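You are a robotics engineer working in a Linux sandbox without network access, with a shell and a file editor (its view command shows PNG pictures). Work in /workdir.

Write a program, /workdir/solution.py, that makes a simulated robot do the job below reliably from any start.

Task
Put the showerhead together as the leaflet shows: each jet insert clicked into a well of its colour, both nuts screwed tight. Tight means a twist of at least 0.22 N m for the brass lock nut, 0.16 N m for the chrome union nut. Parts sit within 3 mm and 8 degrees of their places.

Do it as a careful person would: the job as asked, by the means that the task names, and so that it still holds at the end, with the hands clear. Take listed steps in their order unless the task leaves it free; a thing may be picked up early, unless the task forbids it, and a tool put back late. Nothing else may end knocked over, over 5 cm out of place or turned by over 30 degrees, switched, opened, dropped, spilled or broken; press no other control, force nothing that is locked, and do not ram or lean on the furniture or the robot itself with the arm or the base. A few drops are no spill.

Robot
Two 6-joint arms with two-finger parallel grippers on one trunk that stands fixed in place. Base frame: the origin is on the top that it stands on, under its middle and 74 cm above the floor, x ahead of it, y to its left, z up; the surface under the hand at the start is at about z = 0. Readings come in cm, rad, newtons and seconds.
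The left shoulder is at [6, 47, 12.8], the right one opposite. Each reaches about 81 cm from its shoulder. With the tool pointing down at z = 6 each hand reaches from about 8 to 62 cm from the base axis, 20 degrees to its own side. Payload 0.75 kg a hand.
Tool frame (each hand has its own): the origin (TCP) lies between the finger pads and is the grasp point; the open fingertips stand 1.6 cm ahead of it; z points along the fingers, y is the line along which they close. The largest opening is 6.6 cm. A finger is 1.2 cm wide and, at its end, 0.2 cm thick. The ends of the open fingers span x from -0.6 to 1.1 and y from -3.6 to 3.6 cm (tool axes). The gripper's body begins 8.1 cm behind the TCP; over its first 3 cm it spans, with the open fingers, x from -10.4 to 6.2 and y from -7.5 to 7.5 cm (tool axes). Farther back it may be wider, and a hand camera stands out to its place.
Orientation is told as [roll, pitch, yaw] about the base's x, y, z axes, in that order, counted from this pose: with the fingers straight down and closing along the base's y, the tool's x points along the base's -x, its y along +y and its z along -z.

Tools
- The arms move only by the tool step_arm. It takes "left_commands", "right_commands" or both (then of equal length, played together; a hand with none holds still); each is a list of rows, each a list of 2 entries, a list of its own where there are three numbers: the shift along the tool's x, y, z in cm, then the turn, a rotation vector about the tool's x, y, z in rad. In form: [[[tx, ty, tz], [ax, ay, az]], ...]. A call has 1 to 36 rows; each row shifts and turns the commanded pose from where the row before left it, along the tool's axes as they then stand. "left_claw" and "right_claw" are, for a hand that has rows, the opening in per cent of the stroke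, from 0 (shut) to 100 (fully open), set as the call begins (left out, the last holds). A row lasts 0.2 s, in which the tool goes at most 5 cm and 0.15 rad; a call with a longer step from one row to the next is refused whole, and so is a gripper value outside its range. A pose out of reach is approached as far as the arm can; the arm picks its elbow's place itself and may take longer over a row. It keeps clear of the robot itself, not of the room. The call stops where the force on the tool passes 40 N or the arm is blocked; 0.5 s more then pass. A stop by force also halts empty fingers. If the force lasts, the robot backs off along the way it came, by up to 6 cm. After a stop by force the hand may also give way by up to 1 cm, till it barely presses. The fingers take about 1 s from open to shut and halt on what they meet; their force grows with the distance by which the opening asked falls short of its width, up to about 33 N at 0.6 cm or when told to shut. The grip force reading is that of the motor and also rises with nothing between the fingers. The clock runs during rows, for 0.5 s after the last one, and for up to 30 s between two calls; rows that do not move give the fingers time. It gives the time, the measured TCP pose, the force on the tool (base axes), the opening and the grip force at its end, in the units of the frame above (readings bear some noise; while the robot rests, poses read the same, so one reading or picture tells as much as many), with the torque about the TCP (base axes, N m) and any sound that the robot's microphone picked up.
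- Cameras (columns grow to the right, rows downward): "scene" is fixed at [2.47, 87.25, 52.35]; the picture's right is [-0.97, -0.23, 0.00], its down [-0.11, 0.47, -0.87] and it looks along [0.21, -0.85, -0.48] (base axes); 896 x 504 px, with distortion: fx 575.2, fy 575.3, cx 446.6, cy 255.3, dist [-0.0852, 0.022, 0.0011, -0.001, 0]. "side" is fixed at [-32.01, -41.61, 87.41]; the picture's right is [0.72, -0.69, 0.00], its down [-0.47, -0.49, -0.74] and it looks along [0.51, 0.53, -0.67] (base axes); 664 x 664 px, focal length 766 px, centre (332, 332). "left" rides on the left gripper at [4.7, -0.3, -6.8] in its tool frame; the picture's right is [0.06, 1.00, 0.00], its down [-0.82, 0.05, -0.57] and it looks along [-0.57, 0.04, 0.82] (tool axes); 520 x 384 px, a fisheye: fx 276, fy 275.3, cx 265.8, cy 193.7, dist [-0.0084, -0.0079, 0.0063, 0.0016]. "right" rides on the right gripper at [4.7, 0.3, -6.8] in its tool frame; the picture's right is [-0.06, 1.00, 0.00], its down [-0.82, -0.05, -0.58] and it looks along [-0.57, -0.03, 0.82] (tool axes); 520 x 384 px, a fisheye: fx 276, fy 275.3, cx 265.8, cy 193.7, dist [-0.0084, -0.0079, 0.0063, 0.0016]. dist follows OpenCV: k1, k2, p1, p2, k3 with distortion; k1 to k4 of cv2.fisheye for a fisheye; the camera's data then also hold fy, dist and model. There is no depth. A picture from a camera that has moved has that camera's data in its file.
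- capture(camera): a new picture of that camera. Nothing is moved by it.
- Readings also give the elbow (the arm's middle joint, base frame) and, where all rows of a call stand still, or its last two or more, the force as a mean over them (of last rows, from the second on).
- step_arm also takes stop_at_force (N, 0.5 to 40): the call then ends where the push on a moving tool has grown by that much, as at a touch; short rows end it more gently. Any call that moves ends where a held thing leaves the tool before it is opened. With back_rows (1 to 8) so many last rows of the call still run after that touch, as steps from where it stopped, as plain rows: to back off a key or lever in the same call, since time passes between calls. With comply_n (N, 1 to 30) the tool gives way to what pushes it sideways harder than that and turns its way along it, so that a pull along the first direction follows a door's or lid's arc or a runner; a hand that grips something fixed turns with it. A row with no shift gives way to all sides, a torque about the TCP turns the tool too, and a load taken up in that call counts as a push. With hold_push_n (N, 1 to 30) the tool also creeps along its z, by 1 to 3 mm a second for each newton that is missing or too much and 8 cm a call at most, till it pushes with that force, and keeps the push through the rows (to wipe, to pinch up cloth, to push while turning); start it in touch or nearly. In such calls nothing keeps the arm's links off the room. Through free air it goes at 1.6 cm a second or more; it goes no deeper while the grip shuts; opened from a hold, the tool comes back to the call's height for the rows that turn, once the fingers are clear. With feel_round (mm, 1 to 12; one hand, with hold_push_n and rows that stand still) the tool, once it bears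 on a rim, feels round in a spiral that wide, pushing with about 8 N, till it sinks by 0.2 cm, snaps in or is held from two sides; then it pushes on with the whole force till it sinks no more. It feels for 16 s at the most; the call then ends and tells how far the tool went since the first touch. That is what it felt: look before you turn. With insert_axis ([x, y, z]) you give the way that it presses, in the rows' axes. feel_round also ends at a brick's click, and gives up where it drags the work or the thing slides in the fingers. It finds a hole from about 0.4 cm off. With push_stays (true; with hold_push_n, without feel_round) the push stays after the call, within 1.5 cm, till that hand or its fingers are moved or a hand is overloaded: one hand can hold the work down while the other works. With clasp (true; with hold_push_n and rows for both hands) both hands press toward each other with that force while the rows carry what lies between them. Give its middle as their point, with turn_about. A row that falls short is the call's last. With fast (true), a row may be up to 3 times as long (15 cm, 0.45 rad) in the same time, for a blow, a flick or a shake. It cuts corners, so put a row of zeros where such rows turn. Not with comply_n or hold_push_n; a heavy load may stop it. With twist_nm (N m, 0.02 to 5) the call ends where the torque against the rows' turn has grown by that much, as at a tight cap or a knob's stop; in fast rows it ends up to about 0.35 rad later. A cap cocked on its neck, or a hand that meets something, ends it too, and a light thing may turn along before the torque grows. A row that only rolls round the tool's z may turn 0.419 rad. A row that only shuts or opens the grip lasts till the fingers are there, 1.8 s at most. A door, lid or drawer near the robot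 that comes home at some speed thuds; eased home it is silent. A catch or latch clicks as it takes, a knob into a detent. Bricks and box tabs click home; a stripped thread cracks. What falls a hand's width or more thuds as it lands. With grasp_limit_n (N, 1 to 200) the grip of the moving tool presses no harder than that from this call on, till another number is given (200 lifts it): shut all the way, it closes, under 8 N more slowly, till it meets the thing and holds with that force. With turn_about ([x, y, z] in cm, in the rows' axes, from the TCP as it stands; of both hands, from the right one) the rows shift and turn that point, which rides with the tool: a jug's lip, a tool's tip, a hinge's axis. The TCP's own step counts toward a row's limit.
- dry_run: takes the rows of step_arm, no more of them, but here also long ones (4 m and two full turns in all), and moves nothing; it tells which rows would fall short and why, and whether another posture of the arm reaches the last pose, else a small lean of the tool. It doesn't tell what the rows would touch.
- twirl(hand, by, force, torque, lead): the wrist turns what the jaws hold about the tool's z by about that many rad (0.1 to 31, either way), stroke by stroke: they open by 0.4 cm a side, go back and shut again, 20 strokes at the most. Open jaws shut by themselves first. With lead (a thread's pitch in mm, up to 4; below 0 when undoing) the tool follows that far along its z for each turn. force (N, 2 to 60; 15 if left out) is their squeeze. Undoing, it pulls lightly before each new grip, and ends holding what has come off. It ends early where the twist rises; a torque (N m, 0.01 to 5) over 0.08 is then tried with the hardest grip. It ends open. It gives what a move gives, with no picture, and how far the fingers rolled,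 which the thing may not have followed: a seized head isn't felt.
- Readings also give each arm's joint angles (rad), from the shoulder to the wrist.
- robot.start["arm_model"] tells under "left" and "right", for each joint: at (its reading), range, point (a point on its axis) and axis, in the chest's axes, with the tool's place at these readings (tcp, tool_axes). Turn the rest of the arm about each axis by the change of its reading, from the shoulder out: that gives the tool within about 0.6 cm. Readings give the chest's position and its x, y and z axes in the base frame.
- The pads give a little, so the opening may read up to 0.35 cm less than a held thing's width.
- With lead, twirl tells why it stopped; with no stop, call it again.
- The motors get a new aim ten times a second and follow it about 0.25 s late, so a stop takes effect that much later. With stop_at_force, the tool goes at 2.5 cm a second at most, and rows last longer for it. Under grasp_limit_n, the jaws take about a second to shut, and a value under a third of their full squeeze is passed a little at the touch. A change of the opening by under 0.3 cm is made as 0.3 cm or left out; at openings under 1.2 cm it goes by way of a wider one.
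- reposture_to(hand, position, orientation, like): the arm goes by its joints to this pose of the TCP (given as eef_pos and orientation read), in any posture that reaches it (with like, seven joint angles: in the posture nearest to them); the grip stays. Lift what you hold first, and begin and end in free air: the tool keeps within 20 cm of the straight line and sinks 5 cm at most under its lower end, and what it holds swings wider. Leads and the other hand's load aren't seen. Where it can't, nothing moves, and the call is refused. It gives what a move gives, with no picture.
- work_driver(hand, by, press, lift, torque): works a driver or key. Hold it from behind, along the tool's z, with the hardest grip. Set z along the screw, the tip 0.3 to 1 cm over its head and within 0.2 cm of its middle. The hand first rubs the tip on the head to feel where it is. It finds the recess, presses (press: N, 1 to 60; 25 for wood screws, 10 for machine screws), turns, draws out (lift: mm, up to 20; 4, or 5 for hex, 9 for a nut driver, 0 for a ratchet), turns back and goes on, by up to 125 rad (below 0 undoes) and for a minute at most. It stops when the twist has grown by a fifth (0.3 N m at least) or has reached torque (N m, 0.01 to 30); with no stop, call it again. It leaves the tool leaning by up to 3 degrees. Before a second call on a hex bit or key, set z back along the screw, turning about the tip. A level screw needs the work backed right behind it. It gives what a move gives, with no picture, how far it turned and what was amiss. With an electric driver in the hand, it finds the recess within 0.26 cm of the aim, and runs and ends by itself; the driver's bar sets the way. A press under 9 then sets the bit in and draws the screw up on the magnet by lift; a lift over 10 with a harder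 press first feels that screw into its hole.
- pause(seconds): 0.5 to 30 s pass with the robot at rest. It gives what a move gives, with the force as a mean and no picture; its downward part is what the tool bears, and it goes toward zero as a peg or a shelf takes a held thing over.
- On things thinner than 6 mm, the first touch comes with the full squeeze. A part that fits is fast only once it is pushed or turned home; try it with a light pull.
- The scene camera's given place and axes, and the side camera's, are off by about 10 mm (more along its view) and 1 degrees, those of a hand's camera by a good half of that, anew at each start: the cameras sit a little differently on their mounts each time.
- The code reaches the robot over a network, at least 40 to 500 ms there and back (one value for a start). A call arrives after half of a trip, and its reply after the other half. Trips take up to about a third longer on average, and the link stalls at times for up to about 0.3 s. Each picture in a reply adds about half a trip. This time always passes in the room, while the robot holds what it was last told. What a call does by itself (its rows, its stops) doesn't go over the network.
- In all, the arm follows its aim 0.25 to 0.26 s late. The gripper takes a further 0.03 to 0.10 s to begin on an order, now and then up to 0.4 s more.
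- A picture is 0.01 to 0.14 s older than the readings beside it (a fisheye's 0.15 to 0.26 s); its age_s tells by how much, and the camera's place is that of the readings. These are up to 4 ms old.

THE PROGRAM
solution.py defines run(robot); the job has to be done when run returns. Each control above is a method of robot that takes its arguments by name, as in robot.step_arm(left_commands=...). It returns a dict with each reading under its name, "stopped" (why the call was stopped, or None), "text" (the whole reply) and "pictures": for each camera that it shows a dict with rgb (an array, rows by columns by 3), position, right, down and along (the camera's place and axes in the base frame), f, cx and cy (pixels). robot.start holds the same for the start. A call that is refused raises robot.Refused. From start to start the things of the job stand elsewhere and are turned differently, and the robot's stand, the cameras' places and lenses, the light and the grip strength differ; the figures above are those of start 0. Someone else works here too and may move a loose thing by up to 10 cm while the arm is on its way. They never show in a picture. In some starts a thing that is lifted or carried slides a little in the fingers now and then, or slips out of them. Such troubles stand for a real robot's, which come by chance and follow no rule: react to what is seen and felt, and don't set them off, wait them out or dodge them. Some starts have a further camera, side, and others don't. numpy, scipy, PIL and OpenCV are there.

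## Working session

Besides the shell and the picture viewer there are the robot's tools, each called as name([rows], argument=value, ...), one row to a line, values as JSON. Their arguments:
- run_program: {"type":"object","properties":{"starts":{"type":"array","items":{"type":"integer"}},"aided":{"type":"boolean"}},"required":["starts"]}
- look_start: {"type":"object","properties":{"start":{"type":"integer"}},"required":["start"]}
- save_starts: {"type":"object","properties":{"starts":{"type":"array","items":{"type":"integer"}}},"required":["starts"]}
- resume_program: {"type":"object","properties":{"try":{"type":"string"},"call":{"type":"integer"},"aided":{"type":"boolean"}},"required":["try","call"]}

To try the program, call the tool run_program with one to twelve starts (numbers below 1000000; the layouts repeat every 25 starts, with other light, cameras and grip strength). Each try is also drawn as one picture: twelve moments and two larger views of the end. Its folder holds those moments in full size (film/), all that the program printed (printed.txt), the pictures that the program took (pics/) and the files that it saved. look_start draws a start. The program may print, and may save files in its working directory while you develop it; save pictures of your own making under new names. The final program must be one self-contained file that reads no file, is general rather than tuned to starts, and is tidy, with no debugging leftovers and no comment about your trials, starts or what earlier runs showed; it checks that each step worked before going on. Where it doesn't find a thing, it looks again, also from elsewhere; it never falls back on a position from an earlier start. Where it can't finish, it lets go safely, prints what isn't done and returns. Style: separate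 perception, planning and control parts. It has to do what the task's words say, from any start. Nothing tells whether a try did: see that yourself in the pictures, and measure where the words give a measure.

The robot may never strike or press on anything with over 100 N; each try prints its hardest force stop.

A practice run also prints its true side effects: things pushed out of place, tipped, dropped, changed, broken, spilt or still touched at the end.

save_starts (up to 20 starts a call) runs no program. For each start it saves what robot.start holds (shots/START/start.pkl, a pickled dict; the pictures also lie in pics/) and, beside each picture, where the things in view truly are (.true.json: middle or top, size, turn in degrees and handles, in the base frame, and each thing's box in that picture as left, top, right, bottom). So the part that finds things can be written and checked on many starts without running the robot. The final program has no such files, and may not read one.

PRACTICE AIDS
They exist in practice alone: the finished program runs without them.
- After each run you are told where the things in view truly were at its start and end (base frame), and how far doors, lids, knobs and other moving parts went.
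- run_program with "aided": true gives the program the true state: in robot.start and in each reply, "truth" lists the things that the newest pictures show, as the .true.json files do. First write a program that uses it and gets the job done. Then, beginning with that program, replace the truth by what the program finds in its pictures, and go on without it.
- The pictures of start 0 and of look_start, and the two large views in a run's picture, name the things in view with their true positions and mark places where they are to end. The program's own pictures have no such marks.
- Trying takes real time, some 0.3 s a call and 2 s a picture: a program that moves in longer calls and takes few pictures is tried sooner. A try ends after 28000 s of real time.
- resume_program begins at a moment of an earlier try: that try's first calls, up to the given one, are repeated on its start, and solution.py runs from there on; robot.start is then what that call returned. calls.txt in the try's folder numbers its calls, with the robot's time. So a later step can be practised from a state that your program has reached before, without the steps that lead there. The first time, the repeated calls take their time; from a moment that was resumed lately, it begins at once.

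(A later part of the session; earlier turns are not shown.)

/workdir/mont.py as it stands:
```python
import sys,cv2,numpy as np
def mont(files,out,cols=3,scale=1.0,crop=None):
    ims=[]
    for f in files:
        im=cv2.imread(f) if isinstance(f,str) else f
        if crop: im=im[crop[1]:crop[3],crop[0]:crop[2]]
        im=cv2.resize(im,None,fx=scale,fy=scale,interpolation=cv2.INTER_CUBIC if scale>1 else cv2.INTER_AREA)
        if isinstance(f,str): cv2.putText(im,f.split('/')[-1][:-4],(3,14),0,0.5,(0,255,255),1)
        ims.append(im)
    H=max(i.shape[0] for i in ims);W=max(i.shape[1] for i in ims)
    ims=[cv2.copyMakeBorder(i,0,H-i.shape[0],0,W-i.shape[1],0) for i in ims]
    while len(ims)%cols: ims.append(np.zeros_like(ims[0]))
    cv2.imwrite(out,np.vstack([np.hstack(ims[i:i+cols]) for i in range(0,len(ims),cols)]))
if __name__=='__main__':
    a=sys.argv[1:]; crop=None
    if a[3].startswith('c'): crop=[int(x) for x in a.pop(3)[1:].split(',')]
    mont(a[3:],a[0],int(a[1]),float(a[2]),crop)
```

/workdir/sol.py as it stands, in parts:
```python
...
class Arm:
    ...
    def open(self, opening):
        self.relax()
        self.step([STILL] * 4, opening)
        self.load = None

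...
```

View /workdir/v/chk054.png

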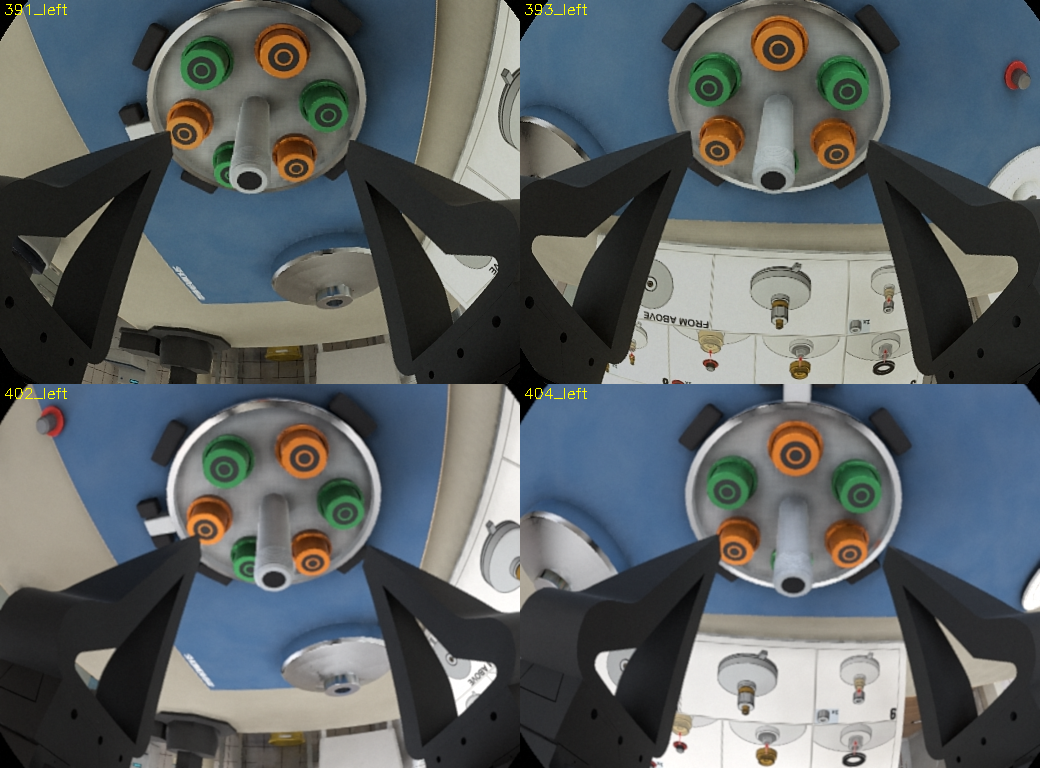

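run_program(starts=[350,351,352,353,354,355,356,357,358,359,360,361])

```text
start 350: the program ran to its end; ended at 1586 s after 800 calls; force stops 0; side effects: none; picture: runs/055_start350/film.png
truly, at the start (base frame, cm): spreader disc middle [34.0, 32.5, 1.8], turned -90.0 degrees; back shell middle [34.2, -11.5, 3.3], turned -90.0 degrees; rubber washer middle [36.5, 22.5, 2.1], turned -90.0 degrees; red strainer middle [16.5, 28.4, 1.6], turned 33.0 degrees; brass swivel middle [16.9, 23.8, 3.1], turned 108.0 degrees; orange jet insert middle [7.9, 1.3, 1.0], turned 72.0 degrees; green jet insert middle [17.1, 16.2, 1.9], turned -18.0 degrees; orange jet insert middle [16.2, -8.7, 1.9], turned -176.0 degrees; green jet insert middle [21.9, -19.2, 1.9], turned -28.0 degrees; orange jet insert middle [19.0, -14.8, 1.9], turned -90.0 degrees; green jet insert middle [15.8, 10.8, 1.9], turned -116.0 degrees; brass lock nut middle [19.5, 35.9, 2.2], turned -145.0 degrees; chrome union nut middle [30.5, 44.8, 1.6], turned 92.0 degrees; orange t-shirt middle [30.6, 61.8, 3.2], its own corners (two of the hem, then the upper outer ends) [[31.0, 53.9, 0.1], [30.2, 61.1, 0.1], [40.4, 66.7, 0.1], [22.9, 56.3, 0.1]], the middle of its top edge [32.9, 70.2, 0.5], 20% lying open
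truly, at the end (base frame, cm): spreader disc middle [29.3, 9.8, 4.2], turned -122.0 degrees; back shell middle [29.2, 9.8, 4.3], turned -51.0 degrees; rubber washer middle [29.2, 9.8, 6.9], turned -104.0 degrees; red strainer middle [29.2, 9.8, 10.0], turned 17.0 degrees; brass swivel middle [29.2, 9.7, 11.8], turned 98.0 degrees; orange jet insert middle [31.2, 6.0, 2.4], turned 100.0 degrees; green jet insert middle [27.2, 13.6, 2.4], turned -21.0 degrees; orange jet insert middle [31.5, 13.4, 2.4], turned 141.0 degrees; green jet insert middle [26.9, 6.1, 2.4], turned -59.0 degrees; orange jet insert middle [24.9, 9.9, 2.4], turned 6.0 degrees; green jet insert middle [33.5, 9.6, 2.4], turned -35.0 degrees; brass lock nut middle [29.2, 9.8, 8.5], turned -180.0 degrees; chrome union nut middle [29.2, 9.8, 10.5], turned 33.0 degrees; orange t-shirt middle [30.6, 61.8, 3.2], its own corners (two of the hem, then the upper outer ends) [[31.0, 53.9, 0.1], [30.2, 61.1, 0.1], [40.4, 66.7, 0.1], [22.9, 56.3, 0.1]], the middle of its top edge [32.9, 70.2, 0.5], 20% lying open; face plate middle [28.1, 9.8, 4.6], turned -92.0 degrees; blue work board middle [28.0, 10.0, 1.1], turned -90.0 degrees
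green jet insert: it is not where it was
green jet insert or orange jet insert: the green jet insert slipped out of the fingers
The showerhead is put together.

start 351: the program ran to its end; ended at 1571 s after 793 calls; force stops 0; side effects: none; picture: runs/055_start351/film.png
truly, at the start (base frame, cm): spreader disc middle [38.6, 39.5, 1.8], turned -59.0 degrees; back shell middle [39.2, -11.5, 3.3], turned -90.0 degrees; rubber washer middle [41.5, 22.5, 2.1], turned -90.0 degrees; red strainer middle [7.7, 23.9, 0.7], turned -35.0 degrees; brass swivel middle [28.8, 46.7, 1.1], turned 8.0 degrees; orange jet insert middle [14.1, 2.9, 1.0], turned 118.0 degrees; green jet insert middle [28.0, -2.5, 1.9], turned -90.0 degrees; orange jet insert middle [18.4, -1.9, 1.4], turned -167.0 degrees; green jet insert middle [21.6, -19.2, 1.9], turned -70.0 degrees; orange jet insert middle [20.8, 14.4, 1.9], turned -24.0 degrees; green jet insert middle [20.7, 9.6, 1.9], turned 164.0 degrees; brass lock nut middle [26.3, 35.9, 2.2], turned 174.0 degrees; chrome union nut middle [23.4, 23.5, 2.5], turned -178.0 degrees; orange t-shirt middle [35.6, 61.8, 3.2], its own corners (two of the hem, then the upper outer ends) [[36.0, 53.9, 0.1], [35.2, 61.1, 0.1], [45.4, 66.7, 0.1], [27.9, 56.3, 0.1]], the middle of its top edge [37.9, 70.2, 0.5], 20% lying open; face plate middle [33.1, 10.0, 4.6], turned -90.0 degrees; blue work board middle [33.0, 10.0, 1.1], turned -90.0 degrees
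truly, at the end (base frame, cm): spreader disc middle [34.2, 9.8, 4.2], turned -101.0 degrees; back shell middle [34.2, 9.9, 4.3], turned -52.0 degrees; rubber washer middle [34.2, 9.8, 6.9], turned -111.0 degrees; red strainer middle [34.2, 9.9, 10.0], turned -8.0 degrees; brass swivel middle [34.2, 9.9, 11.8], turned 127.0 degrees; orange jet insert middle [29.9, 10.0, 2.4], turned -164.0 degrees; green jet insert middle [32.2, 13.6, 2.4], turned -86.0 degrees; orange jet insert middle [36.2, 6.0, 2.4], turned 143.0 degrees; green jet insert middle [31.9, 6.2, 2.4], turned -112.0 degrees; orange jet insert middle [36.5, 13.5, 2.4], turned -89.0 degrees; green jet insert middle [38.5, 9.7, 2.4], turned -129.0 degrees; brass lock nut middle [34.2, 9.8, 8.5], turned 118.0 degrees; chrome union nut middle [34.2, 9.8, 10.5], turned 146.0 degrees; orange t-shirt middle [35.6, 61.8, 3.2], its own corners (two of the hem, then the upper outer ends) [[36.0, 53.9, 0.1], [35.2, 61.1, 0.1], [45.4, 66.7, 0.1], [27.9, 56.3, 0.1]], the middle of its top edge [37.9, 70.2, 0.5], 20% lying open; face plate middle [33.1, 9.9, 4.6], turned -92.0 degrees; blue work board middle [33.0, 10.0, 1.1], turned -90.0 degrees
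brass swivel: the brass swivel slipped out of the fingers
The showerhead is put together.

start 352: the program ran to its end; ended at 1534 s after 790 calls; force stops 1, the hardest at 52 N; side effects: none; picture: runs/055_start352/film.png
truly, at the start (base frame, cm): spreader disc middle [39.0, 32.5, 1.8], turned -90.0 degrees; back shell middle [39.2, -11.5, 3.3], turned -90.0 degrees; rubber washer middle [41.5, 22.5, 2.1], turned -90.0 degrees; red strainer middle [15.4, 22.7, 0.7], turned -1.0 degrees; brass swivel middle [27.5, 30.8, 3.1], turned -2.0 degrees; orange jet insert middle [18.5, 1.1, 1.4], turned 86.0 degrees; green jet insert middle [23.0, -19.3, 1.9], turned 143.0 degrees; orange jet insert middle [17.8, 6.3, 1.2], turned -90.0 degrees; green jet insert middle [20.3, 16.3, 1.9], turned -31.0 degrees; orange jet insert middle [31.0, -22.1, 1.4], turned -151.0 degrees; green jet insert middle [28.8, -2.9, 1.9], turned 134.0 degrees; brass lock nut middle [29.2, 22.8, 2.2], turned 117.0 degrees; chrome union nut middle [22.1, 39.5, 2.5], turned -134.0 degrees; face plate middle [33.1, 10.0, 4.6], turned -90.0 degrees; blue work board middle [33.0, 10.0, 1.1], turned -90.0 degrees; orange t-shirt middle [35.6, 61.8, 3.2], its own corners (two of the hem, then the upper outer ends) [[36.0, 53.9, 0.1], [35.2, 61.1, 0.1], [45.4, 66.7, 0.1], [27.9, 56.3, 0.1]], the middle of its top edge [37.9, 70.2, 0.5], 20% lying open
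truly, at the end (base frame, cm): spreader disc middle [34.2, 9.8, 4.2], turned -121.0 degrees; back shell middle [34.2, 9.9, 4.3], turned -38.0 degrees; rubber washer middle [34.2, 9.8, 6.9], turned -109.0 degrees; red strainer middle [34.3, 9.8, 10.0], turned 8.0 degrees; brass swivel middle [34.3, 9.8, 11.8], turned -25.0 degrees; orange jet insert middle [36.5, 13.5, 2.4], turned -44.0 degrees; green jet insert middle [31.9, 6.1, 2.4], turned 101.0 degrees; orange jet insert middle [36.2, 6.0, 2.4], turned 174.0 degrees; green jet insert middle [38.5, 9.7, 2.4], turned 31.0 degrees; orange jet insert middle [29.9, 9.9, 2.4], turned -105.0 degrees; green jet insert middle [32.2, 13.6, 2.4], turned 137.0 degrees; brass lock nut middle [34.2, 9.8, 8.5], turned 93.0 degrees; chrome union nut middle [34.2, 9.8, 10.5], turned -169.0 degrees; orange t-shirt middle [35.6, 61.8, 3.2], its own corners (two of the hem, then the upper outer ends) [[36.0, 53.9, 0.1], [35.2, 61.1, 0.1], [45.4, 66.7, 0.1], [27.9, 56.3, 0.1]], the middle of its top edge [37.9, 70.2, 0.5], 20% lying open; face plate middle [33.1, 9.8, 4.6], turned -92.0 degrees; blue work board middle [33.0, 10.0, 1.1], turned -90.0 degrees
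The showerhead is put together.

start 353: the program ran to its end; ended at 1776 s after 847 calls; force stops 0; side effects: none; picture: runs/055_start353/film.png
truly, at the start (base frame, cm): spreader disc middle [37.1, 32.8, 1.8], turned 3.0 degrees; back shell middle [41.4, -10.5, 3.3], turned -91.0 degrees; rubber washer middle [41.5, 22.5, 2.1], turned -90.0 degrees; red strainer middle [20.3, 39.3, 1.6], turned -47.0 degrees; brass swivel middle [16.2, 25.7, 2.2], turned 143.0 degrees; orange jet insert middle [13.0, -4.1, 1.0], turned 107.0 degrees; green jet insert middle [28.1, -6.4, 1.9], turned -67.0 degrees; orange jet insert middle [16.8, 5.6, 1.2], turned -87.0 degrees; green jet insert middle [16.8, -18.8, 1.2], turned -87.0 degrees; orange jet insert middle [30.7, -22.1, 1.4], turned 173.0 degrees; green jet insert middle [27.7, -17.1, 1.9], turned 76.0 degrees; brass lock nut middle [24.7, 26.1, 2.2], turned 13.0 degrees; chrome union nut middle [26.5, 33.0, 2.5], turned -116.0 degrees; face plate middle [33.1, 10.0, 4.6], turned -90.0 degrees; blue work board middle [33.0, 10.0, 1.1], turned -90.0 degrees; showerhead leaflet middle [60.7, 6.2, 13.3], turned -91.0 degrees
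truly, at the end (base frame, cm): spreader disc middle [34.2, 9.8, 4.2], turned -27.0 degrees; back shell middle [34.1, 9.8, 4.3], turned -52.0 degrees; rubber washer middle [34.2, 9.8, 6.9], turned -109.0 degrees; red strainer middle [34.2, 9.9, 10.0], turned -32.0 degrees; brass swivel middle [34.2, 9.8, 11.8], turned 146.0 degrees; orange jet insert middle [36.4, 13.5, 2.4], turned 67.0 degrees; green jet insert middle [38.5, 9.7, 2.4], turned 74.0 degrees; orange jet insert middle [36.2, 6.0, 2.4], turned -141.0 degrees; green jet insert middle [31.9, 6.2, 2.4], turned 95.0 degrees; orange jet insert middle [29.9, 10.0, 2.4], turned -142.0 degrees; green jet insert middle [32.1, 13.6, 2.4], turned 99.0 degrees; brass lock nut middle [34.2, 9.8, 8.5], turned -9.0 degrees; chrome union nut middle [34.2, 9.8, 10.5], turned -143.0 degrees; orange t-shirt middle [35.6, 61.8, 3.2], its own corners (two of the hem, then the upper outer ends) [[36.0, 53.9, 0.1], [35.2, 61.1, 0.1], [45.4, 66.7, 0.1], [27.9, 56.3, 0.1]], the middle of its top edge [37.9, 70.2, 0.5], 20% lying open; face plate middle [33.1, 9.9, 4.6], turned -92.0 degrees; blue work board middle [33.0, 10.0, 1.1], turned -90.0 degrees
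The showerhead is put together.

start 354: the program ran to its end; ended at 1720 s after 872 calls; force stops 0; side effects: none; picture: runs/055_start354/film.png
truly, at the start (base frame, cm): spreader disc middle [39.4, 38.2, 1.8], turned -112.0 degrees; back shell middle [39.2, -11.5, 3.3], turned -90.0 degrees; rubber washer middle [41.5, 22.5, 2.1], turned -90.0 degrees; red strainer middle [26.4, 29.5, 1.6], turned -112.0 degrees; brass swivel middle [13.3, 35.8, 1.1], turned -82.0 degrees; orange jet insert middle [8.0, 4.8, 1.0], turned -172.0 degrees; green jet insert middle [30.9, -22.2, 1.3], turned -115.0 degrees; orange jet insert middle [18.3, -9.2, 1.3], turned 147.0 degrees; green jet insert middle [28.4, -12.0, 1.9], turned 89.0 degrees; orange jet insert middle [27.0, -4.3, 1.9], turned -114.0 degrees; green jet insert middle [25.3, -15.8, 1.9], turned -90.0 degrees; brass lock nut middle [20.0, 29.7, 2.2], turned -130.0 degrees; chrome union nut middle [12.7, 26.3, 1.6], turned -106.0 degrees; face plate middle [33.1, 10.0, 4.6], turned -90.0 degrees; blue work board middle [33.0, 10.0, 1.1], turned -90.0 degrees; showerhead leaflet middle [61.7, 4.1, 13.3], turned -91.0 degrees
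truly, at the end (base frame, cm): spreader disc middle [34.2, 10.1, 4.2], turned -151.0 degrees; back shell middle [34.2, 10.1, 4.3], turned -51.0 degrees; rubber washer middle [34.1, 10.1, 6.9], turned -108.0 degrees; red strainer middle [34.2, 10.1, 10.0], turned -131.0 degrees; brass swivel middle [34.1, 10.1, 11.8], turned 49.0 degrees; orange jet insert middle [36.3, 6.4, 2.4], turned 142.0 degrees; green jet insert middle [32.0, 6.4, 2.4], turned 179.0 degrees; orange jet insert middle [29.9, 10.1, 2.4], turned 164.0 degrees; green jet insert middle [38.5, 10.1, 2.4], turned -158.0 degrees; green jet insert middle [32.0, 13.8, 2.4], turned -66.0 degrees; brass lock nut middle [34.2, 10.1, 8.5], turned -145.0 degrees; chrome union nut middle [34.2, 10.1, 10.5], turned -90.0 degrees; orange t-shirt middle [35.6, 61.8, 3.2], its own corners (two of the hem, then the upper outer ends) [[36.0, 53.9, 0.1], [35.2, 61.1, 0.1], [45.4, 66.7, 0.1], [27.9, 56.3, 0.1]], the middle of its top edge [37.9, 70.2, 0.5], 20% lying open; face plate middle [33.1, 10.1, 4.6], turned -90.0 degrees; blue work board middle [33.0, 10.0, 1.1], turned -90.0 degrees
The showerhead is put together.

start 355: the program ran to its end; ended at 1638 s after 824 calls; force stops 0; side effects: none; picture: runs/055_start355/film.png
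truly, at the start (base frame, cm): spreader disc middle [37.9, 36.8, 1.8], turned 120.0 degrees; back shell middle [39.2, -11.5, 3.3], turned -90.0 degrees; rubber washer middle [41.5, 22.5, 2.1], turned -90.0 degrees; red strainer middle [22.0, 28.6, 1.6], turned -79.0 degrees; brass swivel middle [30.0, 20.0, 3.1], turned -149.0 degrees; orange jet insert middle [15.6, -0.7, 1.0], turned 148.0 degrees; green jet insert middle [27.7, -0.7, 1.9], turned -78.0 degrees; orange jet insert middle [25.6, -12.7, 1.9], turned -6.0 degrees; green jet insert middle [22.9, -18.7, 1.9], turned -79.0 degrees; orange jet insert middle [29.0, -7.3, 1.9], turned 97.0 degrees; green jet insert middle [27.9, -20.6, 1.9], turned -126.0 degrees; brass lock nut middle [12.4, 23.1, 1.3], turned 118.0 degrees; chrome union nut middle [22.5, 48.4, 1.6], turned 131.0 degrees; orange t-shirt middle [35.6, 61.8, 3.2], its own corners (two of the hem, then the upper outer ends) [[36.0, 53.9, 0.1], [35.2, 61.1, 0.1], [45.4, 66.7, 0.1], [27.9, 56.3, 0.1]], the middle of its top edge [37.9, 70.2, 0.5], 20% lying open; showerhead leaflet middle [58.7, 19.8, 13.3], turned -89.0 degrees; face plate middle [33.1, 10.0, 4.6], turned -90.0 degrees
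truly, at the end (base frame, cm): spreader disc middle [34.2, 9.8, 4.2], turned 80.0 degrees; back shell middle [34.2, 9.8, 4.3], turned -49.0 degrees; rubber washer middle [34.2, 9.8, 6.9], turned -106.0 degrees; red strainer middle [34.2, 9.9, 10.0], turned -91.0 degrees; brass swivel middle [34.2, 9.9, 11.8], turned -118.0 degrees; orange jet insert middle [36.5, 13.5, 2.4], turned 106.0 degrees; green jet insert middle [38.5, 9.7, 2.4], turned -14.0 degrees; orange jet insert middle [36.2, 6.0, 2.4], turned 14.0 degrees; green jet insert middle [32.2, 13.6, 2.4], turned -59.0 degrees; orange jet insert middle [29.9, 10.0, 2.4], turned 131.0 degrees; green jet insert middle [31.9, 6.2, 2.4], turned -157.0 degrees; brass lock nut middle [34.2, 9.8, 8.5], turned 124.0 degrees; chrome union nut middle [34.2, 9.8, 10.5], turned 87.0 degrees; orange t-shirt middle [35.6, 61.8, 3.2], its own corners (two of the hem, then the upper outer ends) [[36.0, 53.9, 0.1], [35.2, 61.1, 0.1], [45.4, 66.7, 0.1], [27.9, 56.3, 0.1]], the middle of its top edge [37.9, 70.2, 0.5], 20% lying open; showerhead leaflet middle [58.7, 19.8, 13.3], turned -89.0 degrees; face plate middle [33.1, 9.9, 4.6], turned -92.0 degrees
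brass swivel: the brass swivel slipped out of the fingers
The showerhead is put together.

start 356: the program ran to its end; ended at 1672 s after 813 calls; force stops 0; side effects: none; picture: runs/055_start356/film.png
truly, at the start (base frame, cm): spreader disc middle [39.0, 32.5, 1.8], turned -90.0 degrees; back shell middle [39.2, -11.5, 3.3], turned -90.0 degrees; rubber washer middle [41.5, 22.5, 2.1], turned -90.0 degrees; red strainer middle [30.0, 32.8, 1.6], turned -104.0 degrees; brass swivel middle [34.6, 47.1, 1.1], turned 1.0 degrees; orange jet insert middle [21.4, -7.6, 1.9], turned -141.0 degrees; green jet insert middle [24.6, -14.1, 1.9], turned 48.0 degrees; orange jet insert middle [11.1, 7.5, 1.0], turned 7.0 degrees; green jet insert middle [27.9, -1.0, 1.9], turned -64.0 degrees; orange jet insert middle [20.0, -14.9, 1.9], turned -69.0 degrees; green jet insert middle [21.4, 14.6, 1.9], turned 4.0 degrees; brass lock nut middle [4.1, 21.3, 1.3], turned -132.0 degrees; chrome union nut middle [22.5, 38.4, 2.5], turned 104.0 degrees; orange t-shirt middle [35.6, 61.8, 3.2], its own corners (two of the hem, then the upper outer ends) [[36.0, 53.9, 0.1], [35.2, 61.1, 0.1], [45.4, 66.7, 0.1], [27.9, 56.3, 0.1]], the middle of its top edge [37.9, 70.2, 0.5], 20% lying open
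truly, at the end (base frame, cm): spreader disc middle [34.2, 9.7, 4.2], turned -121.0 degrees; back shell middle [34.2, 9.7, 4.3], turned -51.0 degrees; rubber washer middle [34.2, 9.8, 6.9], turned -110.0 degrees; red strainer middle [34.2, 9.7, 10.0], turned -131.0 degrees; brass swivel middle [34.3, 9.7, 11.8], turned -16.0 degrees; orange jet insert middle [29.9, 9.9, 2.4], turned -68.0 degrees; green jet insert middle [32.0, 6.1, 2.4], turned 20.0 degrees; orange jet insert middle [36.5, 13.4, 2.4], turned -46.0 degrees; green jet insert middle [32.2, 13.5, 2.4], turned -60.0 degrees; orange jet insert middle [36.3, 5.9, 2.4], turned -57.0 degrees; green jet insert middle [38.5, 9.6, 2.4], turned 68.0 degrees; brass lock nut middle [34.2, 9.7, 8.5], turned -108.0 degrees; chrome union nut middle [34.2, 9.7, 10.5], turned 76.0 degrees; orange t-shirt middle [35.6, 61.8, 3.2], its own corners (two of the hem, then the upper outer ends) [[36.0, 53.9, 0.1], [35.2, 61.1, 0.1], [45.4, 66.7, 0.1], [27.9, 56.3, 0.1]], the middle of its top edge [37.9, 70.2, 0.5], 20% lying open; face plate middle [33.1, 9.8, 4.6], turned -92.0 degrees; blue work board middle [33.0, 9.9, 1.1], turned -90.0 degrees
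The showerhead is put together.

start 357: the program ran to its end; ended at 1741 s after 839 calls; force stops 0; side effects: none; picture: runs/055_start357/film.png
truly, at the start (base frame, cm): spreader disc middle [42.1, 40.7, 1.8], turned 6.0 degrees; back shell middle [39.2, -11.5, 3.3], turned -90.0 degrees; rubber washer middle [41.5, 22.5, 2.1], turned -90.0 degrees; red strainer middle [11.0, 20.3, 0.7], turned 66.0 degrees; brass swivel middle [13.7, 23.8, 1.1], turned -92.0 degrees; orange jet insert middle [11.9, 5.2, 1.0], turned 84.0 degrees; green jet insert middle [22.3, 11.4, 1.9], turned 80.0 degrees; orange jet insert middle [15.7, -6.8, 1.0], turned 135.0 degrees; green jet insert middle [21.4, -19.0, 1.9], turned 91.0 degrees; orange jet insert middle [16.9, -14.5, 1.2], turned -91.0 degrees; green jet insert middle [26.5, -1.7, 1.9], turned 42.0 degrees; brass lock nut middle [20.7, 45.8, 1.3], turned 141.0 degrees; chrome union nut middle [20.8, 35.4, 2.5], turned -29.0 degrees; face plate middle [33.1, 10.0, 4.6], turned -90.0 degrees; blue work board middle [33.0, 10.0, 1.1], turned -90.0 degrees; orange t-shirt middle [35.6, 61.8, 3.2], its own corners (two of the hem, then the upper outer ends) [[36.0, 53.9, 0.1], [35.2, 61.1, 0.1], [45.4, 66.7, 0.1], [27.9, 56.3, 0.1]], the middle of its top edge [37.9, 70.2, 0.5], 20% lying open
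truly, at the end (base frame, cm): spreader disc middle [34.2, 9.8, 4.2], turned -39.0 degrees; back shell middle [34.2, 9.9, 4.3], turned -51.0 degrees; rubber washer middle [34.2, 9.9, 6.9], turned -169.0 degrees; red strainer middle [34.1, 9.9, 10.0], turned 84.0 degrees; brass swivel middle [34.1, 9.9, 11.8], turned -176.0 degrees; orange jet insert middle [36.4, 13.5, 2.4], turned 44.0 degrees; green jet insert middle [38.5, 9.7, 2.4], turned 128.0 degrees; orange jet insert middle [29.9, 10.0, 2.4], turned -147.0 degrees; green jet insert middle [31.9, 6.2, 2.4], turned 49.0 degrees; orange jet insert middle [36.2, 6.1, 2.4], turned -136.0 degrees; green jet insert middle [32.1, 13.6, 2.4], turned 47.0 degrees; brass lock nut middle [34.2, 9.8, 8.5], turned 91.0 degrees; chrome union nut middle [34.2, 9.8, 10.5], turned -51.0 degrees; orange t-shirt middle [35.6, 61.8, 3.2], its own corners (two of the hem, then the upper outer ends) [[36.0, 53.9, 0.1], [35.2, 61.1, 0.1], [45.4, 66.7, 0.1], [27.9, 56.3, 0.1]], the middle of its top edge [37.9, 70.2, 0.5], 20% lying open; face plate middle [33.1, 9.9, 4.6], turned -92.0 degrees; blue work board middle [33.0, 10.0, 1.1], turned -90.0 degrees
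The showerhead is put together.

start 358: the program ran to its end; ended at 1627 s after 823 calls; force stops 0; side effects: none; picture: runs/055_start358/film.png
truly, at the start (base frame, cm): spreader disc middle [39.0, 32.5, 1.8], turned -90.0 degrees; back shell middle [39.2, -11.5, 3.3], turned -90.0 degrees; rubber washer middle [41.5, 22.5, 2.1], turned -90.0 degrees; red strainer middle [15.9, 28.3, 0.7], turned -150.0 degrees; brass swivel middle [21.0, 39.6, 3.1], turned 174.0 degrees; orange jet insert middle [14.2, -9.1, 1.0], turned -92.0 degrees; green jet insert middle [21.9, 10.0, 1.9], turned -13.0 degrees; orange jet insert middle [14.4, -2.8, 1.0], turned 92.0 degrees; green jet insert middle [28.9, -16.6, 1.9], turned 108.0 degrees; orange jet insert middle [27.9, -22.2, 1.4], turned 30.0 degrees; green jet insert middle [19.7, -19.5, 1.9], turned -112.0 degrees; brass lock nut middle [25.8, 29.5, 2.2], turned 25.0 degrees; chrome union nut middle [29.9, 35.1, 2.5], turned 180.0 degrees; face plate middle [33.1, 10.0, 4.6], turned -90.0 degrees; blue work board middle [33.0, 10.0, 1.1], turned -90.0 degrees; showerhead leaflet middle [58.4, 8.5, 13.3], turned -91.0 degrees
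truly, at the end (base frame, cm): spreader disc middle [34.2, 9.8, 4.2], turned -121.0 degrees; back shell middle [34.1, 9.8, 4.3], turned -52.0 degrees; rubber washer middle [34.1, 9.8, 6.9], turned -91.0 degrees; red strainer middle [34.1, 9.9, 10.0], turned -149.0 degrees; brass swivel middle [34.1, 9.9, 11.8], turned 140.0 degrees; orange jet insert middle [36.4, 13.5, 2.4], turned -134.0 degrees; green jet insert middle [38.4, 9.7, 2.4], turned 21.0 degrees; orange jet insert middle [29.9, 10.0, 2.4], turned 170.0 degrees; green jet insert middle [32.1, 13.6, 2.4], turned 133.0 degrees; orange jet insert middle [36.2, 6.1, 2.4], turned 179.0 degrees; green jet insert middle [31.9, 6.2, 2.4], turned -158.0 degrees; brass lock nut middle [34.2, 9.9, 8.5], turned 27.0 degrees; chrome union nut middle [34.2, 9.9, 10.5], turned 143.0 degrees; orange t-shirt middle [35.6, 61.8, 3.2], its own corners (two of the hem, then the upper outer ends) [[36.0, 53.9, 0.1], [35.2, 61.1, 0.1], [45.4, 66.7, 0.1], [27.9, 56.3, 0.1]], the middle of its top edge [37.9, 70.2, 0.5], 20% lying open; face plate middle [33.1, 9.9, 4.6], turned -92.0 degrees; blue work board middle [33.0, 10.0, 1.1], turned -90.0 degrees
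orange jet insert: it is not where it was
The showerhead is put together.

start 359: the program ran to its end; ended at 1623 s after 813 calls; force stops 0; side effects: none; picture: runs/055_start359/film.png
truly, at the start (base frame, cm): spreader disc middle [39.3, 34.2, 1.8], turned -15.0 degrees; back shell middle [39.2, -11.5, 3.3], turned -90.0 degrees; rubber washer middle [41.5, 22.5, 2.1], turned -90.0 degrees; red strainer middle [20.2, 39.3, 1.6], turned -139.0 degrees; brass swivel middle [27.6, 46.7, 2.2], turned 165.0 degrees; orange jet insert middle [21.9, 6.4, 1.9], turned -106.0 degrees; green jet insert middle [23.0, -22.2, 1.3], turned 75.0 degrees; orange jet insert middle [9.1, 2.9, 1.0], turned 178.0 degrees; green jet insert middle [28.6, -14.0, 1.9], turned -4.0 degrees; orange jet insert middle [26.9, -0.8, 1.9], turned 125.0 degrees; green jet insert middle [21.9, 16.9, 1.9], turned 38.0 degrees; brass lock nut middle [13.0, 29.7, 1.3], turned 21.0 degrees; chrome union nut middle [24.8, 24.4, 2.5], turned -36.0 degrees; orange t-shirt middle [35.6, 61.8, 3.2], its own corners (two of the hem, then the upper outer ends) [[36.0, 53.9, 0.1], [35.2, 61.1, 0.1], [45.4, 66.7, 0.1], [27.9, 56.3, 0.1]], the middle of its top edge [37.9, 70.2, 0.5], 20% lying open; face plate middle [33.1, 10.0, 4.6], turned -90.0 degrees; blue work board middle [33.0, 10.0, 1.1], turned -90.0 degrees
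truly, at the end (base frame, cm): spreader disc middle [34.1, 9.9, 4.2], turned -48.0 degrees; back shell middle [34.1, 9.9, 4.3], turned -52.0 degrees; rubber washer middle [34.1, 9.9, 6.9], turned -109.0 degrees; red strainer middle [34.1, 9.9, 10.0], turned -168.0 degrees; brass swivel middle [34.1, 9.9, 11.8], turned 106.0 degrees; orange jet insert middle [29.8, 10.0, 2.4], turned -37.0 degrees; orange jet insert middle [36.2, 6.1, 2.4], turned 142.0 degrees; green jet insert middle [32.0, 13.7, 2.4], turned 37.0 degrees; orange jet insert middle [36.3, 13.6, 2.4], turned 74.0 degrees; green jet insert middle [38.4, 9.8, 2.4], turned 101.0 degrees; brass lock nut middle [34.1, 9.9, 8.5], turned 23.0 degrees; chrome union nut middle [34.1, 9.9, 10.5], turned -88.0 degrees; orange t-shirt middle [35.6, 61.8, 3.2], its own corners (two of the hem, then the upper outer ends) [[36.0, 53.9, 0.1], [35.2, 61.1, 0.1], [45.4, 66.7, 0.1], [27.9, 56.3, 0.1]], the middle of its top edge [37.9, 70.2, 0.5], 20% lying open; face plate middle [33.0, 9.9, 4.6], turned -91.0 degrees; blue work board middle [33.0, 10.0, 1.1], turned -90.0 degrees
orange jet insert: it is not where it was
The showerhead is put together.

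start 360: the program ran to its end; ended at 1571 s after 766 calls; force stops 0; side effects: none; picture: runs/055_start360/film.png
truly, at the start (base frame, cm): spreader disc middle [37.4, 38.0, 1.8], turned 29.0 degrees; back shell middle [39.2, -11.5, 3.3], turned -90.0 degrees; rubber washer middle [41.5, 22.5, 2.1], turned -90.0 degrees; red strainer middle [15.8, 20.3, 0.7], turned -73.0 degrees; brass swivel middle [27.8, 49.5, 2.2], turned 126.0 degrees; orange jet insert middle [15.5, -8.4, 1.0], turned -170.0 degrees; green jet insert middle [27.4, -0.4, 1.9], turned -176.0 degrees; orange jet insert middle [15.9, 4.3, 1.0], turned -137.0 degrees; green jet insert middle [24.6, -16.2, 1.9], turned 8.0 degrees; orange jet insert middle [21.1, 11.0, 1.9], turned 89.0 degrees; green jet insert middle [29.4, -17.0, 1.9], turned 160.0 degrees; brass lock nut middle [8.3, 29.2, 1.3], turned -99.0 degrees; chrome union nut middle [9.7, 21.1, 1.6], turned -126.0 degrees; face plate middle [33.1, 10.0, 4.6], turned -90.0 degrees; blue work board middle [33.0, 10.0, 1.1], turned -90.0 degrees; orange t-shirt middle [35.6, 61.8, 3.2], its own corners (two of the hem, then the upper outer ends) [[36.0, 53.9, 0.1], [35.2, 61.1, 0.1], [45.4, 66.7, 0.1], [27.9, 56.3, 0.1]], the middle of its top edge [37.9, 70.2, 0.5], 20% lying open
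truly, at the end (base frame, cm): spreader disc middle [34.1, 9.8, 4.2], turned -10.0 degrees; back shell middle [34.1, 9.8, 4.3], turned -51.0 degrees; rubber washer middle [34.1, 9.8, 6.9], turned -111.0 degrees; red strainer middle [34.2, 9.9, 10.0], turned -63.0 degrees; brass swivel middle [34.2, 9.9, 11.8], turned 149.0 degrees; orange jet insert middle [36.2, 6.1, 2.4], turned -150.0 degrees; green jet insert middle [38.4, 9.8, 2.4], turned -111.0 degrees; orange jet insert middle [29.8, 10.0, 2.4], turned -60.0 degrees; green jet insert middle [32.1, 13.6, 2.4], turned 43.0 degrees; orange jet insert middle [36.4, 13.5, 2.4], turned 36.0 degrees; green jet insert middle [31.9, 6.2, 2.4], turned 126.0 degrees; brass lock nut middle [34.1, 9.9, 8.5], turned -85.0 degrees; chrome union nut middle [34.1, 9.9, 10.5], turned -139.0 degrees; orange t-shirt middle [35.6, 61.8, 3.2], its own corners (two of the hem, then the upper outer ends) [[36.0, 53.9, 0.1], [35.2, 61.1, 0.1], [45.4, 66.7, 0.1], [27.9, 56.3, 0.1]], the middle of its top edge [37.9, 70.2, 0.5], 20% lying open; face plate middle [33.0, 9.9, 4.6], turned -91.0 degrees; blue work board middle [33.0, 10.0, 1.1], turned -90.0 degrees
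The showerhead is put together.

start 361: the program ran to its end; ended at 1671 s after 809 calls; force stops 0; side effects: none; picture: runs/055_start361/film.png
truly, at the start (base frame, cm): spreader disc middle [43.4, 39.4, 1.8], turned 95.0 degrees; back shell middle [39.2, -11.5, 3.3], turned -90.0 degrees; rubber washer middle [41.5, 22.5, 2.1], turned -90.0 degrees; red strainer middle [23.7, 41.6, 1.2], turned -35.0 degrees; brass swivel middle [28.4, 35.8, 3.1], turned -139.0 degrees; orange jet insert middle [12.6, 5.9, 1.0], turned -23.0 degrees; green jet insert middle [31.8, -1.0, 1.9], turned -100.0 degrees; orange jet insert middle [14.5, -4.5, 1.0], turned 109.0 degrees; green jet insert middle [24.2, -14.3, 1.9], turned -83.0 degrees; orange jet insert middle [23.8, -20.1, 1.9], turned -80.0 degrees; green jet insert middle [29.2, -11.3, 1.9], turned 170.0 degrees; brass lock nut middle [9.7, 24.0, 1.3], turned -177.0 degrees; chrome union nut middle [25.4, 21.5, 2.5], turned 75.0 degrees; face plate middle [33.1, 10.0, 4.6], turned -90.0 degrees; blue work board middle [33.0, 10.0, 1.1], turned -90.0 degrees; orange t-shirt middle [35.6, 61.8, 3.2], its own corners (two of the hem, then the upper outer ends) [[36.0, 53.9, 0.1], [35.2, 61.1, 0.1], [45.4, 66.7, 0.1], [27.9, 56.3, 0.1]], the middle of its top edge [37.9, 70.2, 0.5], 20% lying open
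truly, at the end (base frame, cm): spreader disc middle [34.1, 9.9, 4.2], turned 51.0 degrees; back shell middle [34.1, 9.8, 4.3], turned -52.0 degrees; rubber washer middle [34.2, 9.8, 6.9], turned -110.0 degrees; red strainer middle [34.1, 9.9, 10.0], turned -140.0 degrees; brass swivel middle [34.1, 9.8, 11.8], turned -173.0 degrees; orange jet insert middle [29.9, 10.0, 2.4], turned 56.0 degrees; green jet insert middle [38.5, 9.7, 2.4], turned -25.0 degrees; orange jet insert middle [36.4, 13.5, 2.4], turned 70.0 degrees; green jet insert middle [32.1, 13.6, 2.4], turned -66.0 degrees; orange jet insert middle [36.2, 6.1, 2.4], turned -59.0 degrees; green jet insert middle [31.9, 6.2, 2.4], turned 176.0 degrees; brass lock nut middle [34.2, 9.8, 8.5], turned -166.0 degrees; chrome union nut middle [34.2, 9.8, 10.5], turned 67.0 degrees; orange t-shirt middle [35.6, 61.8, 3.2], its own corners (two of the hem, then the upper outer ends) [[36.0, 53.9, 0.1], [35.2, 61.1, 0.1], [45.4, 66.7, 0.1], [27.9, 56.3, 0.1]], the middle of its top edge [37.9, 70.2, 0.5], 20% lying open; face plate middle [33.1, 9.9, 4.6], turned -92.0 degrees; blue work board middle [33.0, 10.0, 1.1], turned -90.0 degrees
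The showerhead is put together.
```

```bash
cd /workdir; md5sum solution.py final_054.py runs/055_start352/solution.py; head -5 runs/055_start352/calls.txt | cut -c1-300; grep -n -i "stop\|force" runs/055_start352/calls.txt | cut -c1-260 | head -20; cat runs/055_start352/printed.txt
```

```text
e912532059c10431ff4603a24d4dfcf0  solution.py
e912532059c10431ff4603a24d4dfcf0  final_054.py
e912532059c10431ff4603a24d4dfcf0  runs/055_start352/solution.py
1 4.5 s step_arm
2 6.2 s step_arm
3 10.7 s step_arm
4 12.3 s step_arm
5 12.5 s capture
The showerhead is put together.
```

```bash
cd /workdir && for s in 352 354 359; do echo $s; ls runs/055_start$s/pics/*.png | xargs -n1 basename | sed 's/.png//;s/_left/l/;s/_right/r/' | tr '\n' ' '; echo; done
```

```text
352
000l 000r 000_scene 000_side 007l 011l 014l 018l 021l 029r 033r 037r 041r 045r 049r 051r 058l 061l 065l 067l 071l 073l 080r 086l 095l 098l 106l 118l 120l 124l 132l 135l 153l 162l 164l 168l 175l 180l 197l 206l 208l 214r 222r 225r 240l 251l 254l 265l 275l 277l 282r 291r 294r 306r 311l 319l 322l 332l 341l 343l 347l 354l 357l 369l 372l 379l 382l 392l 400l 402l 406l 413l 416l 430l 436l 438l 443r 451r 454r 467l 481l 484l 495l 502l 504l 507l 510l 518l 522l 538l 541l 544l 551l 554l 563l 566l 579l 593l 606l 618l 647l 649l 653l 660l 663l 673l 680l 682l 685l 693l 696l 704l 711l 713l 716l 723l 727l 729l 732l 745l 749l 764l 778l 791l 802l 827l 850l 852l 
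354
000l 000r 000_scene 000_side 006l 011l 014l 018l 021l 029r 033r 037r 041r 044r 048r 052r 058l 061l 063l 067l 070l 077r 079r 086l 096l 100l 113l 123l 125l 129l 137l 140l 149l 162l 164l 170r 178r 181r 197l 208l 211l 227l 238l 240l 246r 253r 257r 271l 279l 282l 291l 302l 304l 309r 317r 320r 335l 346l 350l 361l 370l 372l 375l 383l 386l 397l 400l 407l 410l 421l 431l 434l 437l 444l 447l 465l 472l 474l 480r 490r 493r 507l 517l 520l 535l 542l 544l 547l 554l 557l 573l 575l 578l 586l 589l 600l 604l 619l 633l 643l 659l 691l 693l 696l 704l 707l 715l 721l 723l 726l 730l 748l 751l 755l 762l 766l 778l 781l 788l 791l 801l 808l 810l 813l 820l 823l 838l 842l 857l 869l 884l 897l 909l 935l 937l 
359
000l 000r 000_scene 000_side 006l 010l 013l 017l 021l 028r 032r 036r 038r 042r 046r 050r 057l 061l 064l 071r 078l 081l 090l 094l 103l 112l 115l 118l 127l 131l 142l 151l 153l 157l 165l 168l 178l 187l 189l 195r 203r 206r 221l 230l 233l 242l 253l 255l 258l 266l 269l 280l 283l 290l 294l 302l 311l 313l 318r 327r 330r 339r 345l 352l 355l 364l 372l 374l 377l 385l 388l 402l 409l 411l 416r 425r 428r 443l 453l 456l 468l 475l 477l 480l 488l 491l 513l 515l 518l 529l 533l 542l 546l 559l 574l 587l 600l 621l 640l 642l 646l 653l 656l 667l 670l 677l 681l 690l 697l 699l 702l 709l 712l 721l 728l 730l 733l 740l 743l 757l 760l 772l 783l 797l 807l 818l 846l 873l 875l 
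```

```bash
cd /workdir && python3 mont.py v/chk055.png 2 1.0 runs/055_start354/pics/{431,434}_left.png runs/055_start359/pics/{372,374}_left.png; python3 - <<'E'
L=[l.split() for l in open('/workdir/runs/055_start352/calls.txt')]
print(len(L)); print(set(' '.join(l[3:]) for l in L))
E
ls runs/055_start352 runs/055_start352/film; ls runs/055_start352/pics | grep -v "left\|right" 
```

```text
790
{'step_arm', 'capture'}
runs/055_start352:
calls.txt
film
film.png
pics
printed.txt
solution.py

runs/055_start352/film:
00_0s.png
01_49s.png
02_87s.png
03_148s.png
04_239s.png
05_381s.png
06_524s.png
07_719s.png
08_888s.png
09_1096s.png
10_1282s.png
11_1534s.png
000_scene.json
000_scene.png
000_side.json
000_side.png
```

View /workdir/v/chk055.png

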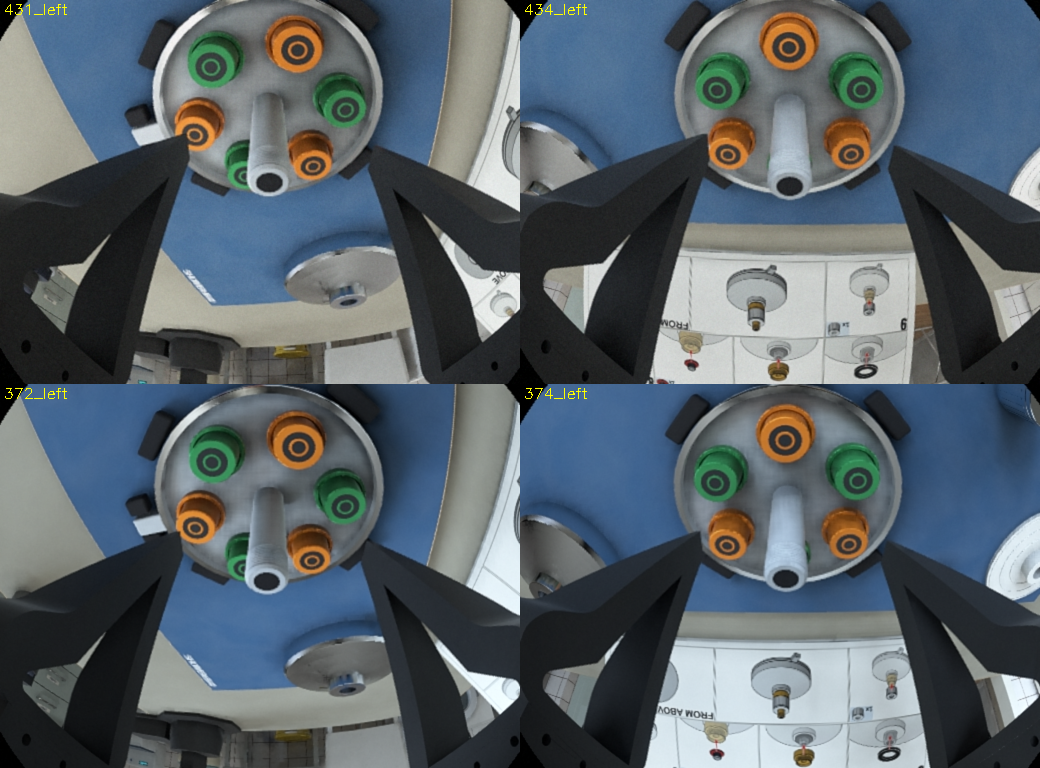

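View /workdir/runs/055_start352/film.png

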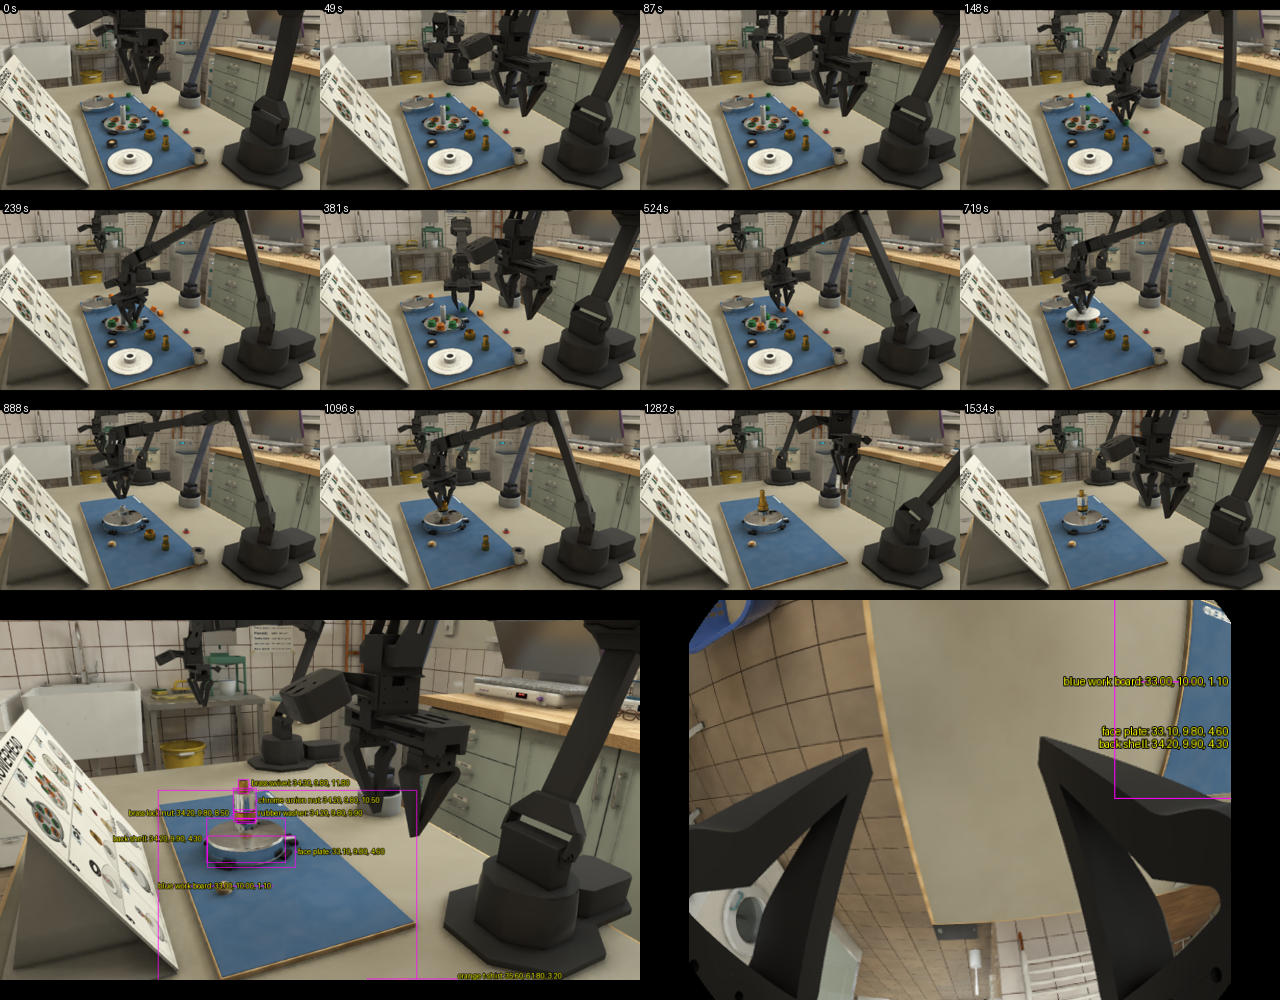

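```bash
cd /workdir; cat devsol.py; cp devsol.py solution.py; diff <(cat sol.py) final_054.py && echo same
```

```text
import sys; sys.path.insert(0,'/workdir'); sys.dont_write_bytecode=True
from tracer import run
same
```

run_program(starts=[352], aided=true)

```text
start 352: the program ran to its end; ended at 1542 s after 792 calls; force stops 0; side effects: none; picture: runs/056_start352/film.png
truly, at the start (base frame, cm): spreader disc middle [39.0, 32.5, 1.8], turned -90.0 degrees; back shell middle [39.2, -11.5, 3.3], turned -90.0 degrees; rubber washer middle [41.5, 22.5, 2.1], turned -90.0 degrees; red strainer middle [15.4, 22.7, 0.7], turned -1.0 degrees; brass swivel middle [27.5, 30.8, 3.1], turned -2.0 degrees; orange jet insert middle [18.5, 1.1, 1.4], turned 86.0 degrees; green jet insert middle [23.0, -19.3, 1.9], turned 143.0 degrees; orange jet insert middle [17.8, 6.3, 1.2], turned -90.0 degrees; green jet insert middle [20.3, 16.3, 1.9], turned -31.0 degrees; orange jet insert middle [31.0, -22.1, 1.4], turned -151.0 degrees; green jet insert middle [28.8, -2.9, 1.9], turned 134.0 degrees; brass lock nut middle [29.2, 22.8, 2.2], turned 117.0 degrees; chrome union nut middle [22.1, 39.5, 2.5], turned -134.0 degrees; face plate middle [33.1, 10.0, 4.6], turned -90.0 degrees; blue work board middle [33.0, 10.0, 1.1], turned -90.0 degrees; orange t-shirt middle [35.6, 61.8, 3.2], its own corners (two of the hem, then the upper outer ends) [[36.0, 53.9, 0.1], [35.2, 61.1, 0.1], [45.4, 66.7, 0.1], [27.9, 56.3, 0.1]], the middle of its top edge [37.9, 70.2, 0.5], 20% lying open
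truly, at the end (base frame, cm): spreader disc middle [34.0, 10.0, 4.2], turned -120.0 degrees; back shell middle [34.0, 10.0, 4.3], turned -51.0 degrees; rubber washer middle [34.0, 10.0, 6.9], turned -109.0 degrees; red strainer middle [34.0, 10.1, 10.0], turned 6.0 degrees; brass swivel middle [34.0, 10.1, 11.8], turned -27.0 degrees; orange jet insert middle [36.2, 13.7, 2.4], turned -2.0 degrees; green jet insert middle [31.8, 6.3, 2.4], turned 102.0 degrees; orange jet insert middle [36.1, 6.3, 2.4], turned 179.0 degrees; green jet insert middle [38.3, 10.0, 2.4], turned 33.0 degrees; orange jet insert middle [29.7, 10.1, 2.4], turned -99.0 degrees; green jet insert middle [31.9, 13.8, 2.4], turned 137.0 degrees; brass lock nut middle [34.0, 10.0, 8.5], turned 95.0 degrees; chrome union nut middle [34.0, 10.0, 10.5], turned -164.0 degrees; orange t-shirt middle [35.6, 61.8, 3.2], its own corners (two of the hem, then the upper outer ends) [[36.0, 53.9, 0.1], [35.2, 61.1, 0.1], [45.4, 66.7, 0.1], [27.9, 56.3, 0.1]], the middle of its top edge [37.9, 70.2, 0.5], 20% lying open; face plate middle [32.9, 10.0, 4.6], turned -91.0 degrees; blue work board middle [33.0, 10.0, 1.1], turned -90.0 degrees
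```

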